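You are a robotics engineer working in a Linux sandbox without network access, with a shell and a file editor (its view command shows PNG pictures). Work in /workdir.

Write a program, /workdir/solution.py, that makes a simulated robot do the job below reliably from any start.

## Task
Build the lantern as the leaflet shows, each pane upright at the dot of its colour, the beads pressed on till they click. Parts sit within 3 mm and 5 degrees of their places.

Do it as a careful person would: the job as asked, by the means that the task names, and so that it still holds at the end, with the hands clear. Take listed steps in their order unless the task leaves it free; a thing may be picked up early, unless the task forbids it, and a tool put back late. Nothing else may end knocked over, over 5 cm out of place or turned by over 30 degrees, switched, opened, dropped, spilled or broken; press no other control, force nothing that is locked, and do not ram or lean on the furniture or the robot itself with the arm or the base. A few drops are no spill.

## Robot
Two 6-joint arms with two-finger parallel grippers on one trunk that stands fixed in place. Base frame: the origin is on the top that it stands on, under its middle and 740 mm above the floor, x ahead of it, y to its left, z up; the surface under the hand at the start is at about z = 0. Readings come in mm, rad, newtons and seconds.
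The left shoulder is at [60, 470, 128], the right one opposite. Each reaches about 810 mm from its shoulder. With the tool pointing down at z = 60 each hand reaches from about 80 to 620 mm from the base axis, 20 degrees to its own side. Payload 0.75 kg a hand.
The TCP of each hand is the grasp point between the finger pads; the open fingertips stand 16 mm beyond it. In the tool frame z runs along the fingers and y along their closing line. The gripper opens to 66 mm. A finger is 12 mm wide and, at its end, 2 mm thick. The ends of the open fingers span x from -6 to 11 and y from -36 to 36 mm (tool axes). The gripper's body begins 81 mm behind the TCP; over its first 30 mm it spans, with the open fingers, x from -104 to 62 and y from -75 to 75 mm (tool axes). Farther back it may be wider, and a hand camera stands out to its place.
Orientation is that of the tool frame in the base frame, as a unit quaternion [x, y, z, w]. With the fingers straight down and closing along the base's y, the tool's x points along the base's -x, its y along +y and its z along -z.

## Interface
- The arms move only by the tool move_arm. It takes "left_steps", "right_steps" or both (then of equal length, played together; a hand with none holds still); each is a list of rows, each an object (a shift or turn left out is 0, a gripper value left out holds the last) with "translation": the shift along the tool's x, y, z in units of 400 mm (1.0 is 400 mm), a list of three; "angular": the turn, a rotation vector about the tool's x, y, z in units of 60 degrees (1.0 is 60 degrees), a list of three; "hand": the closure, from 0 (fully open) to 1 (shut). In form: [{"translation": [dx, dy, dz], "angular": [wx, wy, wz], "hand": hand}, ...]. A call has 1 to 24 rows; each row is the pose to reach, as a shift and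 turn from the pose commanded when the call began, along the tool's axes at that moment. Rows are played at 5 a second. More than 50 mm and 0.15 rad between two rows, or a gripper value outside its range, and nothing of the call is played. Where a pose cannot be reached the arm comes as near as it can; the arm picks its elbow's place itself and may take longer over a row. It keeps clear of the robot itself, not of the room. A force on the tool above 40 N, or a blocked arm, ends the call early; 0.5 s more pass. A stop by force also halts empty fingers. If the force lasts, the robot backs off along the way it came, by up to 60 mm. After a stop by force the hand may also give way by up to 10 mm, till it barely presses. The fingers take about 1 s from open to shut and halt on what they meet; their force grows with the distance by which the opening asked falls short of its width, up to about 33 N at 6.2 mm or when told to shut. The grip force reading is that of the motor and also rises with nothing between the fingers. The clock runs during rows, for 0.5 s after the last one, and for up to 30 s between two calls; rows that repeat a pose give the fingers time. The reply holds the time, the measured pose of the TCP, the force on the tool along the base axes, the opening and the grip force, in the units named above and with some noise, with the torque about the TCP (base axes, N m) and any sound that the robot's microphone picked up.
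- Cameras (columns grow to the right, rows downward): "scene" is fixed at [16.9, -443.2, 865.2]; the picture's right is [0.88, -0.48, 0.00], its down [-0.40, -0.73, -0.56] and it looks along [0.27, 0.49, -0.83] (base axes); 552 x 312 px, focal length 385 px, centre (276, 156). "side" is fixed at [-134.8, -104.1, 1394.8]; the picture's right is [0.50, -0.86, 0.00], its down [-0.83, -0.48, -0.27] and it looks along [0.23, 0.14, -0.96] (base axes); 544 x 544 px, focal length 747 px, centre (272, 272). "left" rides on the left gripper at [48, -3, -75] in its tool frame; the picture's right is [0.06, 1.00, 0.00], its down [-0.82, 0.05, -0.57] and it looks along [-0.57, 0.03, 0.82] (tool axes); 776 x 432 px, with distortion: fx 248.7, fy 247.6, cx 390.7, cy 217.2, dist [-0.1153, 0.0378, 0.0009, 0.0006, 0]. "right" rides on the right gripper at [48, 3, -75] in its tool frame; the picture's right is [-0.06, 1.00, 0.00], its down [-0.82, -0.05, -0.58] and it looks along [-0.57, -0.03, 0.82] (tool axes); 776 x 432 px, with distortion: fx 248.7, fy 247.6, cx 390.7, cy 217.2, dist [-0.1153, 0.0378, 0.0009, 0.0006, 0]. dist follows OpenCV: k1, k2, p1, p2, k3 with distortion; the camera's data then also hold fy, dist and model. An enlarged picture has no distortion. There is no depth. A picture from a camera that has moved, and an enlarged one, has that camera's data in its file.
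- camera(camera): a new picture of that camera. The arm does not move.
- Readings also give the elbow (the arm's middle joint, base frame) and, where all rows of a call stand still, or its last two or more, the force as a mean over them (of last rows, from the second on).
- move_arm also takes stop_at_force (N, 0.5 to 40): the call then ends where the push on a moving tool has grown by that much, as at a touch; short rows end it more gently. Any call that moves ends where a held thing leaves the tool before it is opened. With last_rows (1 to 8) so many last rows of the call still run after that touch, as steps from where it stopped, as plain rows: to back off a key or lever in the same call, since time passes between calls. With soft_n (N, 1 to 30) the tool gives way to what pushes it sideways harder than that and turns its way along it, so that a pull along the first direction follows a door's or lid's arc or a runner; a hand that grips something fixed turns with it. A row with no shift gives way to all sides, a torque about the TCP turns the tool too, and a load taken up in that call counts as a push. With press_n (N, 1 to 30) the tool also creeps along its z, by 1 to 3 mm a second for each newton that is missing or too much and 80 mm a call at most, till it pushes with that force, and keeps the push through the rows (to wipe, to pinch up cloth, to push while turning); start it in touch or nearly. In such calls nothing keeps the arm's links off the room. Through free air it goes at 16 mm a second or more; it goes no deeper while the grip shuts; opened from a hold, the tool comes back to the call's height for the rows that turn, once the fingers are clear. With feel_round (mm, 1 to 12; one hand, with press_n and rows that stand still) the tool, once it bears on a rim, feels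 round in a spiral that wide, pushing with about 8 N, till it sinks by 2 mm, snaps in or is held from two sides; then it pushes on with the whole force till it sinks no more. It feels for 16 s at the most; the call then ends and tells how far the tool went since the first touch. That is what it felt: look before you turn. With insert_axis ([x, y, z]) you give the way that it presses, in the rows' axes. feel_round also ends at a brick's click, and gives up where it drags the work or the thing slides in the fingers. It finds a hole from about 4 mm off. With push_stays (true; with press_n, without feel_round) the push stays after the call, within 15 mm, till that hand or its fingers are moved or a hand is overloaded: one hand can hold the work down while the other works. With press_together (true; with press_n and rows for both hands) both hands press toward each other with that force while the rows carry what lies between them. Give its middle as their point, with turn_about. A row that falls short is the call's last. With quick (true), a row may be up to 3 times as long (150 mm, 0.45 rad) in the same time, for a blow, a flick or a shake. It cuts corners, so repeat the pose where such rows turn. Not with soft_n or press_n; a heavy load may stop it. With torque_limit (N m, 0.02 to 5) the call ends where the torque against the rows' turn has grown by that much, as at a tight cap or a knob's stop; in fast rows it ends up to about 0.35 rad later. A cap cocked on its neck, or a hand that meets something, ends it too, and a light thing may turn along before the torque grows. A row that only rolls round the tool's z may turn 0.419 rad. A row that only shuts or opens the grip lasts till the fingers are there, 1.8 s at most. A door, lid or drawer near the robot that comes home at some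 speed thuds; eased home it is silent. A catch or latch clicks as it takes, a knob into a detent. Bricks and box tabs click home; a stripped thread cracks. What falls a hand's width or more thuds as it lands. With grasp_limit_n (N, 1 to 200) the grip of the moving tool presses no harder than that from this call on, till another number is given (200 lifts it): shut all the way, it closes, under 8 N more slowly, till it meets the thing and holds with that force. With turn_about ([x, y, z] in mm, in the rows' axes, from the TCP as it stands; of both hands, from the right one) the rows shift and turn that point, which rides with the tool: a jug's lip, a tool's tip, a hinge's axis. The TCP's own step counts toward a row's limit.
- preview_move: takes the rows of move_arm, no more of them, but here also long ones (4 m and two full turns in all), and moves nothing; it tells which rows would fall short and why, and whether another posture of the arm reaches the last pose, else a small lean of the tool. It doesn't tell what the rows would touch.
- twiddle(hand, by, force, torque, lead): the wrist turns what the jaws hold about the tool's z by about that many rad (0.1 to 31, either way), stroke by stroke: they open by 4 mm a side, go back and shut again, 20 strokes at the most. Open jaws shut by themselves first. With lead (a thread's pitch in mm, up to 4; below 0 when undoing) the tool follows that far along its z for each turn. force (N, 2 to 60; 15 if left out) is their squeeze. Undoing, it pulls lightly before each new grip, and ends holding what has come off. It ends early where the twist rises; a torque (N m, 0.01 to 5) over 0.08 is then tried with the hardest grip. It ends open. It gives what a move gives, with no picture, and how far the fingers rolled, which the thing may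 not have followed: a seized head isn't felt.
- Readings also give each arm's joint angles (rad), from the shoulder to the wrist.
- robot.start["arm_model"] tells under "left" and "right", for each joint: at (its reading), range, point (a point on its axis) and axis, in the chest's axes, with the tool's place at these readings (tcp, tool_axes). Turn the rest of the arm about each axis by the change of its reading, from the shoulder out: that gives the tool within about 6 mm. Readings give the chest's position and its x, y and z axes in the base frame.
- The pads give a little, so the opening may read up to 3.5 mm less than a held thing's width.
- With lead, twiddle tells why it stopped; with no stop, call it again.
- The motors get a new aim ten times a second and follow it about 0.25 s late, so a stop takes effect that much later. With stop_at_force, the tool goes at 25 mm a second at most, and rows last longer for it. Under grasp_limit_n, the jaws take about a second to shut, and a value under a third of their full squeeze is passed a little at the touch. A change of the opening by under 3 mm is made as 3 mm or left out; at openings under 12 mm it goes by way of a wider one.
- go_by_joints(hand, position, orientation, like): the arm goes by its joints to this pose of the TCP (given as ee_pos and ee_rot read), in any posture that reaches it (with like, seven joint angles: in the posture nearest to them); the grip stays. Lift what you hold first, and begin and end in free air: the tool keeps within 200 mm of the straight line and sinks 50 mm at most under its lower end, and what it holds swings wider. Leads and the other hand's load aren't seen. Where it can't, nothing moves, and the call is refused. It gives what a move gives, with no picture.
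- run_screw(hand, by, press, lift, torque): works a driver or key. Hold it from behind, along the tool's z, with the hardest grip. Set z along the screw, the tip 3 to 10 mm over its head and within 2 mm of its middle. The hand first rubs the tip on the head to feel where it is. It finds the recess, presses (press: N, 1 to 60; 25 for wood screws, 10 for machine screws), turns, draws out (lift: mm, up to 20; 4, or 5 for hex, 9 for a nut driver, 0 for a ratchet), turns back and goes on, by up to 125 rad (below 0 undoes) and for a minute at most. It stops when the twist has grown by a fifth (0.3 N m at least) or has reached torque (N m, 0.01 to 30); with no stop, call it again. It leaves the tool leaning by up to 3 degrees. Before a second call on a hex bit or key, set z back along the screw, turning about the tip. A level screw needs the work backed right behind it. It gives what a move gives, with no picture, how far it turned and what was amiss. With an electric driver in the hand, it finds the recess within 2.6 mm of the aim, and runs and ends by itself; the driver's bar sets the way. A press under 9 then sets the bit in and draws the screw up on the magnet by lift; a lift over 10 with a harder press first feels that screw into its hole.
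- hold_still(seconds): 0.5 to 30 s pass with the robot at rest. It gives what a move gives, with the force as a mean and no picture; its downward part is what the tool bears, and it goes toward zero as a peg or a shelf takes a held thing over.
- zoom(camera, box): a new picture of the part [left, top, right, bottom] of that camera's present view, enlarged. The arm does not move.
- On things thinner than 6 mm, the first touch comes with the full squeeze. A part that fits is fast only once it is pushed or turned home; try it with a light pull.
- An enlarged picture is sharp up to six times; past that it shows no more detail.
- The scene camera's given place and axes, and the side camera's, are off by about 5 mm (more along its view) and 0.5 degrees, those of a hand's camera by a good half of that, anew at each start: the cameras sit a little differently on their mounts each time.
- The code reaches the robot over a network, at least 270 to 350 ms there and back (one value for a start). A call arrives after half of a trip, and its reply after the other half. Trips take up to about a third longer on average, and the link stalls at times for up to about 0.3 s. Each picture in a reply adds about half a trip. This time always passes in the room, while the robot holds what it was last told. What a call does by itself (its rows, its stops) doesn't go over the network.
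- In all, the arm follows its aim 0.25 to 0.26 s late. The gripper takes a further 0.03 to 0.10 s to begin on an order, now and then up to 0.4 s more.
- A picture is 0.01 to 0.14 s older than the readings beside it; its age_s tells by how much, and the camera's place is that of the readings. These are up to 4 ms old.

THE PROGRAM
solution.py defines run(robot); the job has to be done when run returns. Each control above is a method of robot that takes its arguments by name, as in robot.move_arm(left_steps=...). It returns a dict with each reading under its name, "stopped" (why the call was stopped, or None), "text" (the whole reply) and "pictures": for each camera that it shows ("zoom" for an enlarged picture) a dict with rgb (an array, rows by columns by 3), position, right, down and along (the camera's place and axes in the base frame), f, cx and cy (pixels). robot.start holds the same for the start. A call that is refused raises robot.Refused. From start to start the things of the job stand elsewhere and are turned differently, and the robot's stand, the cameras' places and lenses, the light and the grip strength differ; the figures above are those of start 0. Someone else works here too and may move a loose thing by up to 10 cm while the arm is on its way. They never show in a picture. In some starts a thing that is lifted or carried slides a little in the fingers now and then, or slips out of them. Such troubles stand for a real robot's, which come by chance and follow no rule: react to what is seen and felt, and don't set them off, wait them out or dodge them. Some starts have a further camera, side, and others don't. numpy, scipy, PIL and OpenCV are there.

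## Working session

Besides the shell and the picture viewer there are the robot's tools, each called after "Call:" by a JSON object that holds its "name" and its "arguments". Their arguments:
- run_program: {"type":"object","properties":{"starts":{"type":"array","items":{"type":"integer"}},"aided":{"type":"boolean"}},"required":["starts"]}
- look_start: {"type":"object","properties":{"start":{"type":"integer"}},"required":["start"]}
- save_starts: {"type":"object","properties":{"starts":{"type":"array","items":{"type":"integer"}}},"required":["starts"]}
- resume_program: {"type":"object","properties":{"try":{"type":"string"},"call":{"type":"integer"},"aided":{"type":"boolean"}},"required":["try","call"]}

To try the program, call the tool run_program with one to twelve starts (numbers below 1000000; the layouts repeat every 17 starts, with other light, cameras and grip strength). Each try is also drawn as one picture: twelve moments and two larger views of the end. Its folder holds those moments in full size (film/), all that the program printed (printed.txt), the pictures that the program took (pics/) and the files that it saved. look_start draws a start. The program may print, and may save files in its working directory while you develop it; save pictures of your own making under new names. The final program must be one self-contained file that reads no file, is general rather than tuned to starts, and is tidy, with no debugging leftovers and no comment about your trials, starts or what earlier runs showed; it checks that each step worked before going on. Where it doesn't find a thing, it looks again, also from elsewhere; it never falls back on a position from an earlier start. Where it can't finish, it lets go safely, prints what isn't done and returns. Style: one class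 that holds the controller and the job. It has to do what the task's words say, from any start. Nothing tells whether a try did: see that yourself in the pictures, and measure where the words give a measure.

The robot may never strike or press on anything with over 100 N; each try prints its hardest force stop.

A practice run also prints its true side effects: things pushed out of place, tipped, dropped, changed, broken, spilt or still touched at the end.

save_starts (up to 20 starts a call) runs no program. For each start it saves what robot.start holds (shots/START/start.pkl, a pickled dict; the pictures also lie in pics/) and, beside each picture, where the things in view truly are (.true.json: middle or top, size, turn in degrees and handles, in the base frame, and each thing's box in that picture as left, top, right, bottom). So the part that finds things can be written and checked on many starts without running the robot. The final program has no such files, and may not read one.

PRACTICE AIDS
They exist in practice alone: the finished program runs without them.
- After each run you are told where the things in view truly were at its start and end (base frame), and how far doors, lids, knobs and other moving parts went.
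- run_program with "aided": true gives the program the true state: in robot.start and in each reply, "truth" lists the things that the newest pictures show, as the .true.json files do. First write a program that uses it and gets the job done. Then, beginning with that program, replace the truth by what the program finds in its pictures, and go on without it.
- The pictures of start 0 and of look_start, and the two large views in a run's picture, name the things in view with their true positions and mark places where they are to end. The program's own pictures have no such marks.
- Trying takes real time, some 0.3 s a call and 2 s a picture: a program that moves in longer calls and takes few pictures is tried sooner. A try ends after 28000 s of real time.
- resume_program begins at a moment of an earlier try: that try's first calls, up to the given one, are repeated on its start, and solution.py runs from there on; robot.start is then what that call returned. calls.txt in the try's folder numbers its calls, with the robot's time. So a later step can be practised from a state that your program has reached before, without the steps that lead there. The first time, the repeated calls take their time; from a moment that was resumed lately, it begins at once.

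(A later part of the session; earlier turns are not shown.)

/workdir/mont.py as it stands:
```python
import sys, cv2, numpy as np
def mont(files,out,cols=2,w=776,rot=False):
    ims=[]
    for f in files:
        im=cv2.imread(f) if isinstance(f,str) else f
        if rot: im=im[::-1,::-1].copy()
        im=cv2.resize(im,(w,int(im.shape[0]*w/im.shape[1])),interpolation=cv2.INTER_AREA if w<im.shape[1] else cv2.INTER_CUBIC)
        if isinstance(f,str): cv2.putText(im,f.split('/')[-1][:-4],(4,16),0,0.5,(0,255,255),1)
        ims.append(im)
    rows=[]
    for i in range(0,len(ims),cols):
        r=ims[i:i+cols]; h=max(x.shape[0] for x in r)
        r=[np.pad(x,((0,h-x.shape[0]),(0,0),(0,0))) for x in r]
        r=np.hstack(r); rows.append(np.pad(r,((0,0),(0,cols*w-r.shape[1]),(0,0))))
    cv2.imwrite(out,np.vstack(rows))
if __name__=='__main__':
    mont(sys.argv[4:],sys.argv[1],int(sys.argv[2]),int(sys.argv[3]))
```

```bash
cd /workdir; sed -n 800,1145p src/f_job.py
```

```text
        found = SimpleNamespace(share=shares[id(thing)][0] * (built[:, 0] @ built[:, 1] > 0.4 * built[:, 1].sum()),
                                poses=[t.local for t in scene], doubt=doubt,
                                off=arm_angles(arm, own[0].tools[hand]) - angles if own else None)
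        for other, local in zip(scene, before):
            other.local = local
        return found

    def measure(self, thing, views, doubts):
        """Finds a part and the base in some views, with growing doubt till the part is seen well.
        Returns whether they were found."""
        best, least = None, LEAST[thing.kind]
        for doubt in doubts:
            found = self.fit_part(thing, views, doubt)
            if found.share > (best.share + 0.12 if best else least):
                best = found
            if best and best.share > least + 0.2:
                break
        if not best:
            return False
        for other, local in zip(self.scene, best.poses):
            other.local = local
        if best.off is not None:
            self.correct(thing.parent, best.off)
            thing.gripped = thing.local if best.doubt >= 1 else thing.gripped
        return True

    def marks(self):
        """Points that show where the base is."""
        return apply(self.base.local, np.vstack([oblong(PITCH, PITCH, ROD_TIP), oblong(50, 50, DECK)]))

    def mouth(self, seat, thing):
        """Points round the place where a part enters its seat."""
        return apply(self.base.local @ seat, oblong(*thing.shape.boxes[0, 1, :2], ENTRY[thing.kind] + 2))

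    def line_up(self, hand, seat):
        """Brings a hand's load over its seat and measures both. Returns the seat, turned as suits."""
        thing = self.load(hand)
        grip = inv(thing.local)
        seat = seat @ ways_round(thing.kind)[self.seat_costs(hand, thing, seat, grip[None])[:, 0].argmin()]
        hover = shift(z=HOVER - seat[2, 3]) @ self.base.local @ seat @ grip
        if not span(arm_angles(self.arms[hand], hover), self.angles(hand)) < 30:
            self.park(OTHER[hand])
            self.go_to(hand, hover)
        along = (self.base.local @ seat)[:3, 0] if thing.kind == "pane" else None
        views = self.watch(hand, thing, np.vstack([self.marks()] + 2 * [self.mouth(seat, thing)]), along)
        if not self.measure(thing, views, (1, 5)):
            raise RuntimeError(f"the {thing.kind} or the base isn't where it should be")
        return seat

    def steer(self, thing, seat):
        """Where on the base a held part is steered to. A pane follows its posts, which may have turned on
        their rods. The light, held by its flame, is tipped a little to keep the gripper off the rods."""
        if thing.hold == "flame":
            return seat @ twist(np.r_[0, 0, 0, 5 * DEG * np.cross(thing.local[Z, :3], (0, 0, 1))])
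        if thing.kind != "pane":
            return seat
        posts, offsets = [t.local for t in self.scene if t.seated and t.kind == "post"], []
        for side in (-1, 1):
            post = min(posts, key=lambda pose: np.linalg.norm(pose[:3, 3] - apply(seat, (side * PITCH, 0, 0))))
            offsets.append(-side * 9.7 * np.clip(post[1, 0], -0.07, 0.07))
        return seat @ shift(y=np.mean(offsets)) @ turn(Z, (offsets[1] - offsets[0]) / 65)

    def over(self, hand, seat, height):
        """The tool's pose that puts its load so high above a seat."""
        thing = self.load(hand)
        return shift(z=height) @ self.base.local @ self.steer(thing, seat) @ inv(thing.local)

    def look_close(self, hand, seat):
        """Measures a hand's load and its seat anew, from where the cameras are. Returns whether it could."""
        thing = self.load(hand)
        shown = np.vstack(self.mouth(seat, thing) + skin([box(16, 16, -25, 30)], 99)[:, None])
        whole = np.vstack([corners(self.base), corners(thing, self.tools())])
        views = [self.look(OTHER[hand], shown), self.look(hand, whole)]
        return self.measure(thing, views, (0.25, 1, 5))

    def poise(self, hand, seat, height):
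        """Lowers a load to a height above its seat till it stands true there. Each time it first
        swings a little aside, so that the joints come the same way and miss by the same. Returns
        whether nothing stopped it."""
        thing, pose = self.load(hand), self.over(hand, seat, height)
        marks = apply(thing.local, oblong(*thing.shape.boxes[0, 1, :2] / 2, 0))
        path = arm_angles(self.arms[hand], shift(z=np.array([6, 7, 7, 6, 4, 2, 0, 0])) @ pose)
        path[1:3] += (0.005, 0, 0, 0.005, 0, 0.008)
        for count in range(6):
            if not self.play(hand, path):
                return False
            miss = np.linalg.norm(apply(self.tool(hand) - pose, marks) * (1, 1, 0.4), axis=1).max()
            self.note(hand, seat, f"poise {miss:.1f}")
            if miss < 0.6 + 0.12 * count:
                break
            self.make_up(hand, pose, 0.8 if miss > 2.5 else 0.35)
        return True

    def sink(self, hand, pose, foot, end, most, stride):
        """Lowers the tool by strides to a height above a pose, or till something snaps. Where it
        sticks, it pushes straight down at its point foot, harder each time, with so many N at most.
        Returns the height that it got to."""
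        arm, drive, snaps, force = self.arms[hand], self.drives[hand], self.snaps, 0
        height = self.tool(hand)[2, 3] - pose[2, 3]
        while height > end + 1.2 and force <= most and self.snaps == snaps:
            aim = height - 1.5 if force else max(height - stride, end - 1.5)
            drive.goal = arm_angles(arm, shift(z=height) @ pose)
            push = force * push_lead(arm, drive.goal, foot)
            going = self.slide(hand, shift(z=aim) @ pose, min(stride / 3, 2.5), push)
            before, height = height, self.tool(hand)[2, 3] - pose[2, 3]
            self.note(hand, pose, f"sink {aim:.1f} {force}", foot)
            if not going:
                return height
            if abs(height - aim) < 2.5:
                self.make_up(hand, shift(z=height) @ pose, 0.3)
            force = 0 if height < before - min(stride / 2 + force / 10, 3) else force + 5
        drive.goal = arm_angles(arm, shift(z=height) @ pose)
        self.play(hand, [drive.goal] * 2)
        self.note(hand, pose, "eased", foot)
        return height

    def lower(self, hand, seat, end, most, stride=4):
        return self.sink(hand, self.over(hand, seat, 0), self.load(hand).local[:3, 3], end, most, stride)

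    def touch(self, hand, seat):
        """Lowers a load a little way into its seat, or onto the rim. Returns the height that it got to."""
        kind = self.load(hand).kind
        if not self.poise(hand, seat, ENTRY[kind] + 2.5):
            return np.inf
        return self.lower(hand, seat, 2.5 if kind == "light" else ENTRY[kind] - 6.5, TOUCH[kind])

    def tip_in(self, hand, seat):
        """Sets the light on its ring tipped, with its low edge well inside, draws that edge against the
        ring and rights the light there. Returns the height that it got to."""
        thing = self.load(hand)
        axis, grips = unit(thing.local[Y, :3] * (1, 1, 0)), inv(thing.local)[None]
        tip = min((twist(np.r_[0, 0, 0, angle * DEG * axis]) for angle in (7, -7)),
                  key=lambda tip: self.seat_costs(hand, thing, seat @ tip, grips)[0, 0])
        downhill, tip = unit(tip[:2, Z]), tip @ inv(self.steer(thing, np.eye(4)))
        height, against = self.touch(hand, seat @ shift(*-1.5 * downhill) @ tip), seat @ shift(*2 * downhill)
        if height < 7 and all(self.slide(hand, self.over(hand, pose, 1), 2) for pose in (against @ tip, against)):
            self.note(hand, seat, f"tipped {downhill}")
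            return self.lower(hand, against, -1, 0)
        return max(height, 7)

    def enter(self, hand, seat):
        """Gets a load started into its seat, by light touches along a spiral from its middle. Returns
        whether it is."""
        thing, snaps, phase = self.load(hand), self.snaps, self.rng.uniform(0, 2 * np.pi)
        entry = ENTRY[thing.kind]
        inside = entry - {"light": 1.6, "bead": 4.6}.get(thing.kind, 3.5)
        self.slide(hand, self.over(hand, seat, entry + 10), 4)
        for count in range(7):
            aim = seat @ shift(*apply(turn(Z, phase + 2.4 * count), (0.27 * count, 0, 0)))
            if not self.look_close(hand, seat):
                return False
            height = self.tip_in(hand, aim) if thing.kind == "light" else self.touch(hand, aim)
            if self.snaps > snaps or height == np.inf:
                return self.snaps > snaps
            if height < inside:
                if not self.look_close(hand, seat):
                    return self.snaps > snaps
                x, y, z = apply(self.tool(hand) - self.over(hand, seat, 0), thing.local[:3, 3])
                if z < inside + 0.5 and np.hypot(x, y) < 4:
                    return True
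            self.slide(hand, self.over(hand, aim, entry + 8), 3)
        return False

    def push_home(self, hand, seat):
        """Gets a load into its seat from above. Returns whether it may be let go."""
        thing, snaps = self.load(hand), self.snaps
        cost = self.seat_costs(hand, thing, self.steer(thing, seat), inv(thing.local)[None])[0, 0]
        if not (np.isfinite(cost) and self.enter(hand, seat)):
            return False
        if thing.kind == "bead":
            if self.snaps == snaps:
                self.lower(hand, seat, -5.5, 30)
            return True
        height = self.lower(hand, seat, 1.0, 15, 12)
        return height < LOOSE[thing.kind] and self.lower(hand, seat, min(height, 2) - 2, 0) < LOOSE[thing.kind]

    def insert(self, hand, step):
        """Puts a hand's load into its seat and lets go, or else lifts it out again."""
        thing, seat = self.load(hand), self.line_up(hand, step.seat)
        step.snaps, top = self.snaps, self.tool(hand)[2, 3]
        try:
            if self.push_home(hand, seat) or not self.holds(hand, thing):
                step.thing, step.hand, step.seat, thing.seated = thing, hand, seat, True
                self.let_go(hand, self.base)
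        finally:
            if self.load(hand):
                thing.misses += 1
                self.slide(hand, shift(z=top - self.tool(hand)[2, 3]) @ self.tool(hand), 4)

    def press_top(self, hand, bead):
        """Presses a bead that sits on its rod with the shut fingers, which lean as when they held it."""
        pose, tips = pose_of(bead) @ inv(bead.gripped), np.array([(x, bead.gripped[1, 3], 16) for x in (-4, 5)])
        tip = tips[apply(pose, tips)[:, 2].argmin()]
        pose = shift(*apply(pose_of(bead), (0, 0, 18)) - apply(pose, tip)) @ pose
        self.go_to(hand, shift(z=35) @ pose, 0)
        if self.settle(hand, shift(z=6) @ pose, 1.5, 4):
            self.sink(hand, pose, tip, -12, 35, 4)
        self.slide(hand, shift(z=35) @ pose)

    def inspect(self, step):
        """Finds a part that has been let go at its seat, from new places if need be."""
        thing = step.thing
        for attempt in range(3):
            if attempt == 2:
                self.look_again()
            thing.local, points = step.seat, self.marks()
            shown = np.vstack([points, corners(thing)])
            views = self.watch(step.hand, thing, points) if attempt else [self.look(hand, shown) for hand in HANDS]
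            if self.measure(thing, views, (1, 5) if attempt else (1,)):
                return
        self.scene, step.thing = [t for t in self.scene if t is not thing], None
        raise RuntimeError(f"the {thing.kind} isn't seen at its place")

    def check(self, step):
        """Whether a part that has been let go sits right. A bead that hasn't snapped is pressed."""
        thing = step.thing
        for presses in range(4):
            self.inspect(step)
            middle = thing.shape.boxes[0].mean(axis=0)
            off, lean = apply(thing.local - step.seat, middle), np.linalg.norm(thing.local[:2, 2])
            snapped = thing.kind == "bead" and self.snaps > step.snaps
            self.note(None, None, f"check {off} {lean / DEG:.1f} {snapped}")
            if not snapped and (np.hypot(*off[:2]) > 3 or off[2] > 3 + 3 * (thing.kind == "bead") or lean > 4 * DEG):
                step.thing, thing.seated = None, False
                return False
            if thing.kind != "bead" or (snapped and presses) or (off[2] < 0.8 and (snapped or presses > 1)):
                thing.local = shift(*step.seat[:3, 3]) if thing.kind == "post" else step.seat
                return True
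            self.press_top(step.hand, thing)
        raise RuntimeError("a bead doesn't snap on")

    def set_down(self, hand, spot):
        """Stands a hand's load on the table."""
        thing = self.load(hand)
        grip = inv(thing.local)
        spot = spot @ ways_round(thing.kind)[self.table_costs(hand, thing, spot, grip[None])[:, 0].argmin()]
        self.park(OTHER[hand])
        self.go_to(hand, shift(z=LIFT) @ spot @ grip)
        self.slide(hand, shift(z=-2) @ spot @ grip, 4)
        self.let_go(hand, None)
        thing.local = shift(*(thing.local - spot)[:2, 3]) @ spot

    def hand_over(self, hand, spot, taking):
        """Passes a hand's load to the other one."""
        thing, taker = self.load(hand), OTHER[hand]
        self.park(taker)
        self.go_to(hand, spot @ inv(thing.local))
        views = self.watch(hand, thing, np.zeros((0, 3)), spot[:3, Y])
        if not self.locate(thing, views, play_of(2.5, 2.5)):
            raise RuntimeError(f"the {thing.kind} isn't seen in the hand")
        self.go_to(taker, pose_of(thing, self.tools()) @ taking @ shift(z=-BACK), GRIPS[thing.hold].opening)
        self.locate(thing, [self.look(taker, corners(thing, self.tools()))], play_of(1, 0.5))
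        self.close_on(taker, thing, taking)
        self.set_gap(hand, GRIPS[thing.hold].opening)
        self.slide(hand, self.tool(hand) @ shift(z=-BACK))

    def fetch(self, step):
        """Picks up a part for a step. Returns the hand that holds it."""
        alike = [t for t in self.scene if t.kind == step.kind and t.colour == step.colour]
        spare = sorted((t for t in alike if not t.seated), key=lambda t: -t.likeness)
        needed = STOCK.get(step.kind, 1) - sum(t.seated for t in alike)
        spare = [t for t in spare if t.parent is self.base] or spare[:needed]
        if not spare:
            raise RuntimeError(f"a {step.kind} is missing")
        thing, hand, grip = self.choose(spare, step.seat)
        self.take(hand, thing, grip)
        return hand

    def advance(self, step):
        """Takes a part one stage nearer to its seat."""
        hand = next((hand for hand in HANDS if self.load(hand)), None) or self.fetch(step)
        thing = self.load(hand)
        if not self.holds(hand, thing):
            raise RuntimeError(f"the {thing.kind} has left the fingers")
        way = self.way_on(hand, thing, inv(thing.local)[None], np.zeros(1), step.seat)
        if not np.isfinite(way.cost):
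            raise RuntimeError(f"the {thing.kind} can't be brought to its place as it is held")
        if way.spot is None:
            self.insert(hand, step)
        elif way.taking is None:
            self.set_down(hand, way.spot)
        else:
            self.hand_over(hand, way.spot, way.taking)

    def recover(self):
        """After trouble: forgets what has left the fingers, and looks where everything is."""
        for hand in HANDS:
            if self.load(hand):
                self.load(hand).misses += 1
                if not self.shut_on(hand, self.load(hand)):
                    self.scene = [t for t in self.scene if t.parent != hand]
        self.look_again()

    def do(self, step):
        """Gets one part into its seat and makes sure of it."""
        troubles, lost = 0, False
        for _ in range(16):
            try:
                if lost:
                    self.recover()
                lost = False
                if step.thing is None:
                    self.advance(step)
                if step.thing is not None and self.check(step):
                    return
            except self.troubles as trouble:
                troubles, lost = troubles + 1, True
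                if troubles > 6:
                    raise
                print(f"Looking again, as {trouble}.")
        raise RuntimeError(f"the {step.kind} doesn't go into its place")

    def clear(self, hand):
        """Sets down what a hand still holds, and takes the hand away."""
        thing = self.load(hand)
        if thing and self.holds(hand, thing):
            for spot in self.free_spots(thing):
                if np.isfinite(self.table_costs(hand, thing, spot, inv(thing.local)[None]).min()):
                    self.set_down(hand, spot)
                    break
            else:
                print(f"The {hand} hand finds no room to set the {thing.kind} down.")
        self.park(hand)

    def build(self):
        """Does the whole job, or as much of it as can be done."""
        left = []
        try:
            self.survey()
            left = self.steps()
            while left:
                self.do(left[0])
                left.pop(0)
            print("The lantern is built.")
        except self.troubles as trouble:
            parts = [f"{step.colour} pane" if step.colour else step.kind for step in left] or ["all parts"]
            print(f"Stopped, as {trouble}. Not fitted: {', '.join(parts)}.")
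        for hand in sorted(HANDS, key=lambda hand: self.load(hand) is None):
            try:
                self.clear(hand)
            except self.troubles as trouble:
                print(f"The {hand} hand stays where it is, as {trouble}.")


def run(robot):
    Lantern(robot).build()
```

```bash
cd /workdir; ls runs/050_start103 | grep -v '^v' | head -40; grep -n -E "Looking|STEP|step|check|Stopped|heard|snap|click|pop" runs/050_start103/log.txt | cut -c1-200 | tail -50; cat dev/wrap.py | head -80
```

```text
calls.txt
ck_0070_survey.pkl
ck_0080_took_light.pkl
ck_0090_lined.pkl
ck_0112_fit_light.pkl
ck_0121_took_post.pkl
ck_0130_lined.pkl
ck_0158_fit_post.pkl
ck_0168_took_post.pkl
ck_0175_lined.pkl
ck_0210_fit_post.pkl
ck_0221_took_post.pkl
ck_0231_lined.pkl
ck_0266_fit_post.pkl
ck_0278_took_post.pkl
ck_0289_lined.pkl
ck_0325_fit_post.pkl
ck_0336_took_pane.pkl
ck_0344_lined.pkl
ck_0370_fit_pane.pkl
ck_0382_took_pane.pkl
ck_0389_lined.pkl
ck_0416_fit_pane.pkl
ck_0425_took_pane.pkl
ck_0432_lined.pkl
ck_0512_lined.pkl
ck_0575_fit_pane.pkl
ck_0588_took_pane.pkl
ck_0596_lined.pkl
ck_0624_fit_pane.pkl
ck_0634_took_roof.pkl
ck_0645_lined.pkl
ck_0667_fit_roof.pkl
ck_0679_took_bead.pkl
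ck_0690_lined.pkl
ck_0708_fit_bead.pkl
ck_0719_took_bead.pkl
ck_0728_lined.pkl
ck_0798_took_bead.pkl
ck_0806_lined.pkl
36:[112 276s]    check [ 0.49 -0.16  0.95] 0.2 False
37:[112 276s] check True
69:[158 371s]    check [-0.24 -0.38 -0.08] 0.1 False
70:[158 371s] check True
109:[210 462s]    check [-0.23 -0.01 -0.25] 0.0 False
110:[210 462s] check True
149:[266 585s]    check [ 0.18  0.23 -0.37] 0.2 False
150:[266 585s] check True
190:[325 711s]    check [-0.05 -0.3  -0.13] 0.1 False
191:[325 711s] check True
222:[370 802s]    check [ 0.13  0.08 -0.09] 0.2 False
223:[370 802s] check True
255:[416 892s]    check [ 0.07  0.11 -0.12] 0.2 False
256:[416 892s] check True
381:[575 1185s]    check [-0.07  0.02 -0.03] 0.3 False
382:[575 1185s] check True
415:[624 1280s]    check [ 0.14 -0.01  0.02] 0.2 False
416:[624 1280s] check True
442:[667 1368s]    check [-0.42  0.2  -0.02] 0.2 False
443:[667 1368s] check True
461:[703 1454s]   NOTE move_arm None ['heard: snap']
466:[708 1459s]    check [ 0.55 -0.04 -0.02] 0.5 True
467:[708 1459s] check True
517:[788 1617s]    check [15.56  2.69 -1.05] 0.5 False
518:[788 1617s] check False
546:[853 1776s] RAISE in check RuntimeError("the bead isn't seen at its place")
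629:[1008 2146s]    check [14.94  5.8   0.49] 5.5 False
630:[1008 2146s] check False
"""Development wrapper: logs, overlays, checkpoints."""
import sys,os,pickle,time,traceback,glob; sys.path[:0]=['/workdir/dev','/workdir']
import numpy as np, cv2
np.set_printoptions(precision=2,suppress=True,linewidth=200)
cv2.setNumThreads(1)
class Spy:
    def __init__(s,robot,log): s.r=robot; s.n=0; s.start=robot.start; s.Refused=robot.Refused; s.log=log; s.truth=robot.start.get('truth'); s.t=robot.start.get('time',0)
    def __getattr__(s,name):
        def f(**k):
            s.n+=1
            try: r=getattr(s.r,name)(**k)
            except s.Refused as e: s.log('REFUSED',name,e); raise
            s.t=r.get('time',s.t); s.last=r
            if r.get('truth'): s.truth=r['truth']
            extra=[l for l in r['text'].split('\n') if l and not l.startswith(('time','left_','right_','chest','left joints','right joints','stops so far'))]
            if (name not in('zoom','camera') or 'heard' in r['text']) and (extra or r['stopped']): s.log('  NOTE',name,r['stopped'],extra)
            return r
        return f
def make(M):
    class Dev(M.Lantern):
        def __init__(s,robot,state=None):
            s.logf=open('log.txt','w'); spy=Spy(robot,s.log); s.npic=0; s.t0=time.time()
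            if state: s.eases={}; s.duds=[]; vars(s).update(pickle.load(open(state,'rb'))); s.robot=spy; spy.n=s.calls; s.troubles=(RuntimeError,robot.Refused)
            else: M.Lantern.__init__(s,spy)
        def log(s,*a): print(f'[{s.robot.n} {s.robot.t:.0f}s]',*a,file=s.logf,flush=True)
        def save(s,tag):
            s.calls=s.robot.n; pickle.dump({k:v for k,v in vars(s).items() if k not in('robot','logf','t0','troubles','eases')},open(f'ck_{s.calls:04d}_{tag}.pkl','wb')); s.log('CHECKPOINT',tag,f'real {time.time()-s.t0:.0f} cpu {time.process_time():.0f}')
        def draw(s,views,tag,things=None):
            for v in views:
                im=np.clip(v.rgb/v.balance*120,0,255).astype(np.uint8)[...,::-1].copy()
                for t in things or s.scene:
                    l=M.outline(v,t,s.scene+[x for x in things or [] if not any(x is y for y in s.scene)],250)
                    for (x,y),o in zip(l.pixels,l.outer): cv2.circle(im,(int(x),int(y)),1 if o else 0,(0,255,0) if o else (255,0,255),-1)
                s.npic+=1; cv2.putText(im,f'{s.npic} c{s.robot.n} {tag}',(4,18),0,.6,(0,255,255),2); cv2.imwrite(f'v{s.npic:03d}_{tag}.jpg',im)
    def trace(name,show=lambda s,a,r:'',before=None):
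        if not hasattr(M.Lantern,name): return
        f=getattr(M.Lantern,name)
        def g(s,*a,**k):
            if before: before(s,a)
            try: r=f(s,*a,**k)
            except Exception as e:
                if not getattr(e,'seen',0): e.seen=1; s.log('RAISE in',name,repr(e))
                raise
            x=show(s,a,r)
            if x is not None: s.log(name,x)
            return r
        setattr(Dev,name,g)
    import importlib.util
    exec(open('/workdir/dev/traces.py').read(),dict(M=M,trace=trace,np=np,Dev=Dev,pickle=pickle))
    return Dev
def where(M,P): v=M.untwist(P); return f'({v[0]:.1f} {v[1]:.1f} {v[2]:.1f}|{np.degrees(v[3]):.1f} {np.degrees(v[4]):.1f} {np.degrees(v[5]):.1f})'
```

```bash
cd /workdir; sed -n 443,660p runs/050_start103/log.txt | sed -E 's/^\[([0-9]*) [0-9]*s\]/\1/; s/  */ /g; s/\[ /[/g; s/-0\.0\b/0/g; s/\b0\.0\b/0/g' | grep -v CHECK | cut -c1-170 | head -110
```

```text
667 check True
667 choose bead left at (54.2 -140.6 0|0 0 0) tilt 10
672 locate bead True gain 0.83 be75/66 (53.7 -140.9 -0.2|0 0 0)
678 close_on gap 16.8 force 33.2 (-1.6 0 21.2|-104.6 136.5 -8.7)
690 measure True part (1.1 0.3 0|0 0.1 0) base (-0.6 0.2 0|0 0 0) wr [0. 0.2 -0.1] S53 ba45/249 pa0/33 pa0/25 ro90/435 po93/32 po82/74 po89/82 be53/130 [-0.1, -0.2, 0, -0
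693 measure True part (0.2 0 -0.1|0 0 0) base (-0.2 0.1 0|0 0 0) wr [-0.1 -0.1 0.2] S64 ba20/139 ro85/292 po92/42 be64/111 [0, -0.2, 0, 0]
694 poise 0.6 (0.4 -0.4 10.8|-0.1 0.1 0) F 6 -10 3
695 poise 0.7 (0.3 -0.1 12.0|0 -0.1 0) F 7 -9 3
696 sink 8.0 0 (0 1.3 8.2|0.2 0 0) F -1 2 -1
697 sink 4.2 0 (-1.0 0 5.2|-0.2 0.2 0) F 3 -3 4
698 sink 1.2 0 (-0.2 0.1 2.3|-0.2 -0.2 -0.1) F 0 2 3
699 eased (-0.9 0.3 1.4|0 -0.2 -0.1) F 1 -5 4
701 measure True part (0.1 0 0|0 0 0) base (0 -0.3 0|0 0 0) wr [0.2 -0.1 0.1] S51 ba15/104 ro86/370 po92/41 be51/102 [0, -0.2, 0, 0]
701 enter True
702 sink -2.5 0 (-1.2 -0.3 1.1|-0.3 0 -0.1) F 4 -8 10
703 NOTE move_arm None ['heard: snap']
703 sink -0.4 5 (-1.1 0.1 0.1|-0.2 0 -0.1) F 0 1 7
704 eased (-1.0 0.2 0.1|-0.3 -0.1 -0.1) F 0 0 1
706 insert True
708 measure True part (0.9 1.1 -0.5|0.5 -0.2 0) base (0 -0.2 0|0 0 0) wr S75 ba25/153 pa0/27 ro87/262 po85/40 po93/59 be75/124 [0, -0.3, 0, -0.3]
708 check [0.55 -0.04 -0.02] 0.5 True
708 check True
708 choose bead right at (129.0 -113.9 0|0 0 0) tilt 10
714 locate bead True gain 0.88 be72/65 (128.7 -115.0 -0.2|0 0 0)
718 close_on gap 16.4 force 33.1 (-1.5 0 20.7|0 170.2 -0.1)
728 measure True part (-1.4 1.1 2.3|0 0 0) base (-0.1 -0.1 0|0 0 -0.1) wr [0.4 0.4 0.4] S55 ba44/255 pa7/54 pa100/40 ro81/354 po92/137 po90/87 po95/40 be55/141 be70/108 [
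731 measure True part (0.9 0.3 -1.5|0 0.1 0) base (0.3 0.1 0|0 0 0) wr [0.1 -0.1 0.3] S61 0.25:43/1:61 ba27/36 ro78/283 po96/78 po93/32 be61/108 be51/84 [0, -0.1, 0, 0]
732 poise 2.1 (-1.8 0.9 11.0|0.1 0.1 -0.3) F 0 2 4
733 poise 1.3 (0.4 1.2 11.0|0.1 0 0.3) F 1 1 4
734 poise 0.5 (-0.3 0.1 11.3|0.2 0.1 0.3) F 0 2 4
735 sink 7.3 0 (-0.1 0.3 7.1|0.1 0 0.3) F 1 3 7
736 sink 3.1 0 (-1.0 0 6.4|0.2 0.3 0.1) F 3 5 10
737 sink 4.9 5 (-1.1 -0.1 6.4|-0.2 0.4 0.2) F -1 2 9
738 sink 4.9 10 (-1.1 0 6.4|-0.2 0.4 0.1) F 2 4 14
739 eased (0.3 0.7 6.3|0 0.1 0.1) F 1 2 3
742 measure True part (0.5 0 -0.2|0 0 0) base (0 -0.1 0|0 0 0) wr [-0. 0.1 0. ] S49 ba35/39 ro80/376 po95/81 po96/32 be49/109 be61/78 [0, -0.2, 0, 0.1]
743 poise 0.6 (0.3 0.1 11.6|0.1 -0.2 -0.2) F 0 2 3
744 sink 7.6 0 (0 0.1 8.1|0.1 0 -0.1) F 0 2 3
745 sink 4.1 0 (-0.1 0.6 5.7|0.2 -0.1 -0.3) F 2 2 5
746 sink 1.7 0 (-0.4 1.2 5.0|0.2 0.1 -0.3) F 1 3 10
747 sink 3.5 5 (0.5 1.2 0.9|-0.1 -0.3 0.1) F 1 4 7
748 eased (0.4 1.3 0.7|-0.1 -0.1 0.1) F 3 4 5
750 measure True part (-5.0 0.1 7.3|0 0 0) base (-0.1 -0.2 0|0 0 0) wr [-0.1 0. -0. ] S54 0.25:34/1:44/5:54 ba30/23 ro78/258 po93/82 po96/31 be54/50 be64/76 [0, -0.1, 0, 
753 measure True part (5.6 -0.1 -8.0|0.2 -0.8 0.1) base (-0.2 0.3 0|0 0 0.2) wr [-0.1 -0.1 -0.1] S58 0.25:40/1:40/5:58 ba27/36 ro79/281 po95/82 po96/31 be58/116 be70/80 [
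754 poise 0.4 (-0.2 0.4 10.7|-0.1 -0.2 0) F 2 2 4
755 sink 6.7 0 (0.5 -0.1 7.0|-0.1 -0.3 0) F 2 2 4
756 sink 3.0 0 (-0.1 0.4 5.5|-0.1 -0.2 0) F 3 5 10
757 sink 4.0 5 (0.1 0.3 1.6|-0.2 -0.2 -0.1) F 2 3 7
758 eased (0.1 0.3 1.3|-0.2 -0.2 -0.1) F 1 2 6
760 measure True part (-6.1 0.1 9.1|0 0.3 0) base (-0.1 0 0|0 0 0) wr [0.1 -0.1 -0.1] S57 0.25:39/1:39/5:57 ba21/23 ro79/374 po92/81 po96/31 be57/49 be69/81 [0, -0.1, 0, 
763 measure True part (0 0 0|0 0 0) base (-0.4 0.4 0|0 0 0.5) wr [0.2 0.1 -0. ] S40 0.25:40/1:38/5:41 ba23/38 ro80/283 po92/85 po96/31 be40/113 be77/84 [0, -0.1, 0, -0.1]
764 poise 0.9 (-0.1 -0.8 11.2|0.3 -0.1 0.3) F 0 1 3
765 poise 0.9 (-0.4 0.7 11.6|0.2 0.1 -0.1) F 0 2 4
766 poise 0.4 (0.1 -0.4 10.2|0.1 0 0) F 0 2 5
767 sink 6.2 0 (0 -0.3 6.9|0.1 0 0.1) F 0 2 4
768 sink 2.9 0 (0.2 -0.1 2.6|0.1 0 -0.1) F 1 2 4
769 eased (0.3 -0.1 2.3|0.1 -0.2 -0.1) F 0 1 4
771 measure True part (0 0 0.1|0 0 0) base (0.1 0 0|0 0 0) wr [-0.1 -0.3 0.1] S39 0.25:39/1:40/5:46 ba55/20 ro78/276 po92/82 po96/31 be39/115 be77/86 [0, -0.1, 0, -0.1]
771 enter True
772 sink -1.7 0 (0.1 -1.0 -1.6|-0.3 0.2 0) F 1 3 4
773 sink -5.6 0 (-0.1 -1.0 -3.3|-0.2 0.2 0) F 2 4 11
774 sink -4.8 5 (-0.1 -1.0 -3.3|-0.2 0.2 0) F -1 -1 11
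775 sink -4.8 10 (-0.1 -1.1 -3.5|-0.2 0.2 0) F -5 -5 10
776 sink -5.0 15 (-1.2 -1.3 -6.7|-0.4 0.1 0.1) F -2 1 13
777 eased (-1.3 -0.2 -6.9|0.1 0 0.2) F 1 3 7
779 insert True
781 measure False part (0 0 0|0 0 0) base (0 0 0|0 0 0) wr S4 ba39/112 pa9/22 pa100/40 ro82/281 po94/98 po82/39 po95/41 be4/123 be79/59 [0, -0.1, 0, -0.1]
788 measure True part (16.1 3.3 -1.1|0.3 -0.3 -0.2) base (-0.3 0.3 0|0 0 -0.1) wr S44 1:3/5:44 ba55/237 pa0/36 pa100/42 ro85/403 po69/88 po78/41 po87/56 be44/170 be74/132
788 check [15.56 2.69 -1.05] 0.5 False
788 check False
788 choose bead right at (319.7 -59.4 114.9|0.1 0.5 -103.4) tilt 20
794 measure True part (1.7 -0.2 3.5|-0.1 -0.1 -0.3) base (0 0 0|0 0 0) wr S42 1:30/5:42 ba45/24 ro86/130 be42/56 be62/75 [0, 0, 0, 0]
797 close_on gap 15.7 force 33.8 (-5.7 0 20.3|41.4 155.2 7.5)
806 measure True part (-4.2 0.8 0|0 0 0) base (-0.1 -0.2 0|0 0 0.1) wr [0.4 0.2 0.5] S42 1:42/5:42 ba32/273 pa25/62 pa97/35 ro91/473 po93/132 po85/116 po75/94 be42/119 be
809 measure True part (-0.1 0 0|0 0 0) base (0.2 -0.3 0|0 0 -0.1) wr [0.1 -0. 0.2] S37 0.25:37/1:45/5:44 ba21/75 pa100/33 ro83/331 po95/90 po96/31 be37/115 be85/90 [0, -0
810 poise 1.0 (0.1 -1.0 10.2|-0.2 0 -0.1) F -3 -4 1
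811 poise 1.9 (1.0 -1.6 11.1|-0.2 -0.2 0.1) F -1 -1 1
812 poise 0.9 (0.4 -0.7 10.7|0 0.1 -0.1) F 0 1 3
813 poise 0.5 (0.4 0.1 9.8|0.1 0.1 0) F 3 10 9
814 sink 5.8 0 (-0.3 0.3 9.5|0 0.3 -0.1) F 4 9 12
815 sink 8.0 5 (-0.3 0.2 9.4|0 0.3 -0.1) F 3 5 12
816 NOTE move_arm stopped in row 3 (right hand): the held thing left the tool; the commanded pose is now the measured one ['stopped in row 3 (right hand): the held thing 
816 sink 7.9 10 (-1.2 1.8 -2.1|1.1 -0.5 -0.4) F -1 -3 0
818 measure False part (0 0 0|0 0 0) base (0 0 0|0 0 0) wr [0. 0. 0.] S0 0.25:0/1:0/5:0 ba18/60 pa100/16 ro82/309 po95/90 po96/30 be0/27 be82/91 [0, -0.3, 0, -0.3]
818 enter False
820 insert True
822 measure False part (0 0 0|0 0 0) base (0 0 0|0 0 0) wr S0 ba30/126 pa44/27 pa97/35 ro90/392 po95/81 po82/62 po94/39 be0/106 be96/60 [0, -0.3, 0, -0.3]
829 measure False part (0 0 0|0 0 0) base (0 0 0|0 0 0) wr S0 1:0/5:0 ba29/259 pa35/67 pa100/33 ro88/507 po94/153 po91/125 po57/68 be0/150 be86/116 [0, -0.3, 0, -0.3]
847 follow_base (369.1 -42.8 0|0 0 77.0)
847 find leaflet 0.25@515,-74
847 find block 0.74@359,-258
847 find_panes 
847 find bead 0.21@264,-125 0.22@160,-248 0.10@641,-638 0.18@627,-655
847 take_stock True
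853 measure False part (0 0 0|0 0 0) base (0 0 0|0 0 0) wr S0 1:0/5:4 ba44/260 pa100/56 pa0/37 pa52/48 ro76/365 po90/42 po65/78 po71/42 po89/122 be0/228 be77/132 [0, -0.3
853 RAISE in check RuntimeError("the bead isn't seen at its place")
870 follow_base (369.3 -43.1 0|0 0 76.8)
870 find leaflet 0.33@515,-74
870 find block 0.69@358,-258
870 find_panes 
870 find bead 0.42@265,-124 0.40@160,-249 0.11@628,-658
870 take_stock True
870 choose bead right at (627.7 -658.0 0|0 0 0) tilt 10
874 locate bead False gain 0.15 be17/63 (627.7 -658.0 0|0 0 0)
874 RAISE in take RuntimeError("the bead isn't where it was")
892 follow_base (369.0 -42.9 0|0 0 76.9)
892 find leaflet 0.31@515,-76
892 find block 0.76@359,-258
892 find_panes 
892 find bead 0.46@161,-249 0.47@265,-124 0.05@627,-656 0.04@642,-637
```

```bash
cd /workdir; ls runs/050_start103/v* | sed 's/.*\///' | awk -F_ '{print}' | tr '\n' ' ' | cut -c1-200; cat dev/traces.py | head -70; grep -n "" runs/050_start103/calls.txt | sed -n 745,760p | cut -c1-200
```

```text
v001_locate_light.jpg v002_measure_light.jpg v003_measure_light.jpg v004_measure_light.jpg v005_measure_light.jpg v006_measure_light.jpg v007_measure_light.jpg v008_measure_light.jpg v009_measure_ligh
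from wrap import where
W=lambda P:where(M,P)
def spy(name):
    f=getattr(M,name); f=getattr(f,'orig',f)
    def g(*a,**k): r=f(*a,**k); setattr(M,'last_'+name,r); setattr(M,'args_'+name,a); return r
    g.orig=f; setattr(M,name,g); import c_vision; hasattr(c_vision,name) and setattr(c_vision,name,g)
for n in('seek','refine','solve_errors'): spy(n)
shares=lambda s:' '.join(f'{t.kind[:2]}{int(100*M.last_refine[id(t)][0])}/{M.last_refine[id(t)][1]}' for t in s.scene if M.last_refine[id(t)][1])
trace('find_base',lambda s,a,r:W(r.local))
trace('calibrate',lambda s,a,r:f'{r} {W(s.base.local)} {s.dots} {M.last_solve_errors[2] if r else 0}')
trace('find',lambda s,a,r:a[0]+' '+' '.join(f'{t.likeness:.2f}@{t.local[0,3]:.0f},{t.local[1,3]:.0f}' for t in r))
trace('find_panes',lambda s,a,r:' '.join(f'{t.colour}:{t.likeness:.2f}' for t in s.scene if t.parent is a[0]))
trace('survey',lambda s,a,r:s.save('survey'))
trace('locate',lambda s,a,r:(s.draw(a[1],'locate_'+a[0].kind),f'{a[0].kind} {r} gain {M.last_seek:.2f} {shares(s)} {W(a[0].local)}')[1])
trace('settle',lambda s,a,r:None if r else f'{r} {a[0]} miss {(s.tool(a[0])-a[1])[:3,3]} lead {np.round(s.drives[a[0]].lead*1000)}')
trace('route',lambda s,a,r:None if len(r)<4 else f'{a[0]} {len(r)} legs')
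trace('travel',lambda s,a,r:None)
def note(s,hand,seat,tag,foot=None):
    if hand is None: return s.log('  ',tag)
    P=s.load(hand).local if s.load(hand) else M.shift(*foot)@M.inv(M.shift(*-seat[:3,3])@seat); pose=seat if foot is not None else s.over(hand,seat,0)
    P=M.inv(pose@P)@s.tool(hand)@P; s.log('  ',tag,W(P),'F',*np.round(s.reply[hand+'_wrist_force']).astype(int))
Dev.note=note
trace('choose',lambda s,a,r:f'{r[0].kind} {r[1]} at {W(M.pose_of(r[0]))} tilt {np.degrees(np.arccos(-r[2][2,2])):.0f}')
trace('close_on',lambda s,a,r:f'gap {s.gap(a[0])} force {s.reply[a[0]+"_gripper_force"]} {W(a[1].local)}')
def fitted(s,a,r): s._f.append(f'{r.doubt}:{int(100*r.share)}'); M.fits.append((r,M.args_refine[0],M.last_refine))
trace('fit_part',fitted)
def chosen(s,a):
    r,v,M.last_refine=next((f for f in M.fits if f[0].poses[0] is s.scene[0].local),M.fits[0]); return v
def before_measure(s,a): s._f=[]; M.fits=[]; s._b=(a[0].local.copy(),s.base.local.copy(),s.tools())
wr=lambda s,t:(s.tool(t.parent)-s._b[2][t.parent])[:3,3].round(1) if t.parent in M.HANDS else ''
trace('measure',lambda s,a,r:(s.draw(chosen(s,a),'measure_'+a[0].kind),f'{r} part {W(a[0].local@M.inv(s._b[0]))} base {W(M.inv(s._b[1])@s.base.local)} wr {wr(s,a[0])} S{int(100*M.last_refine[id(a[0])][0])} {"/".join(s._f) if len(s._f)>1 else ""} {shares(s)} {[round(float(np.degrees(p.local[1,0])),1) for p in s.scene if p.seated and p.kind=="post"]}')[1],before_measure)
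trace('take',lambda s,a,r:s.save('took_'+a[1].kind))
trace('line_up',lambda s,a,r:(setattr(s,'lined',(a[0],r)),s.save('lined'),delattr(s,'lined'))[1])
trace('do',lambda s,a,r:s.save('fit_'+a[0].kind))
trace('check',lambda s,a,r:r)
trace('press_top',lambda s,a,r:'')
trace('enter',lambda s,a,r:r)
trace('clear',lambda s,a,r:None)
trace('hand_over',lambda s,a,r:s.save('handed'))
trace('set_down',lambda s,a,r:s.save('set'))
trace('follow_base',lambda s,a,r:W(s.base.local))
trace('take_stock',lambda s,a,r:(s.draw(a[0],'stock') if not r or s.floor==0 else 0,r)[1])
trace('insert',lambda s,a,r:a[1].thing is not None)
trace('advance',lambda s,a,r:None)
trace('recover',lambda s,a,r:s.save('recovered'),lambda s,a:s.save('trouble'))
trace('find_fallen',lambda s,a,r:f'{r} '+' '.join(f'{t.likeness:.2f}@{W(t.local)}' for t in s.scene[len(s.scene)-r:]))
trace('try_out',lambda s,a,r:f'{r.likeness:.2f} {W(r.local)}' if abs(r.local[2,2])<.5 else None)
745:745 1540.1 s move_arm
746:746 1541.8 s move_arm
747:747 1543.2 s move_arm
748:748 1544.4 s move_arm
749:749 1544.8 s zoom
750:750 1545.3 s zoom
751:751 1550.5 s move_arm
752:752 1550.8 s zoom
753:753 1551.3 s zoom
754:754 1556.5 s move_arm
755:755 1558.1 s move_arm
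756:756 1559.8 s move_arm
757:757 1561.2 s move_arm
758:758 1562.4 s move_arm
759:759 1562.8 s zoom
760:760 1563.3 s zoom
```

```bash
cd /workdir/runs/050_start103; python3 - <<'E'
import glob,cv2
fs=sorted(glob.glob('v*measure_bead*'))
print(len(fs), fs[0], fs[-1])
print([f[:4] for f in fs])
E
ls pics | sed -n 1,3p; ls pics | grep -E "^(7[2-9][0-9])" | grep png | tr '\n' ' '
```

```text
113 v129_measure_bead.jpg v290_measure_bead.jpg
['v129', 'v130', 'v131', 'v132', 'v133', 'v134', 'v135', 'v136', 'v137', 'v139', 'v140', 'v141', 'v142', 'v143', 'v144', 'v145', 'v146', 'v147', 'v148', 'v149', 'v150', 'v151', 'v152', 'v153', 'v154', 'v155', 'v156', 'v157', 'v158', 'v159', 'v160', 'v161', 'v162', 'v163', 'v164', 'v165', 'v166', 'v167', 'v168', 'v169', 'v170', 'v171', 'v172', 'v173', 'v181', 'v182', 'v183', 'v224', 'v225', 'v226', 'v227', 'v228', 'v229', 'v230', 'v231', 'v232', 'v233', 'v234', 'v235', 'v236', 'v237', 'v238', 'v239', 'v240', 'v241', 'v242', 'v243', 'v244', 'v245', 'v246', 'v247', 'v248', 'v249', 'v250', 'v251', 'v252', 'v253', 'v254', 'v255', 'v256', 'v257', 'v258', 'v259', 'v260', 'v261', 'v262', 'v263', 'v264', 'v265', 'v266', 'v267', 'v268', 'v269', 'v270', 'v272', 'v273', 'v274', 'v275', 'v276', 'v277', 'v278', 'v279', 'v280', 'v281', 'v282', 'v283', 'v284', 'v285', 'v286', 'v287', 'v288', 'v289', 'v290']
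000_left.json
000_left.png
000_right.json
724_zoom.png 725_zoom.png 731_zoom.png 744_zoom.png 748_zoom.png 749_zoom.png 751_zoom.png 752_zoom.png 759_zoom.png 760_zoom.png 767_zoom.png 768_zoom.png 774_zoom.png 784_zoom.png 787_zoom.png 788_zoom.png 790_zoom.png 791_zoom.png 
```

```bash
cd /workdir/runs/050_start103; python3 ../../mont.py /workdir/m1.png 4 450 v13[9]_* v14[0-9]_* v15[0-4]_* && echo ok
```

```text
ok
```

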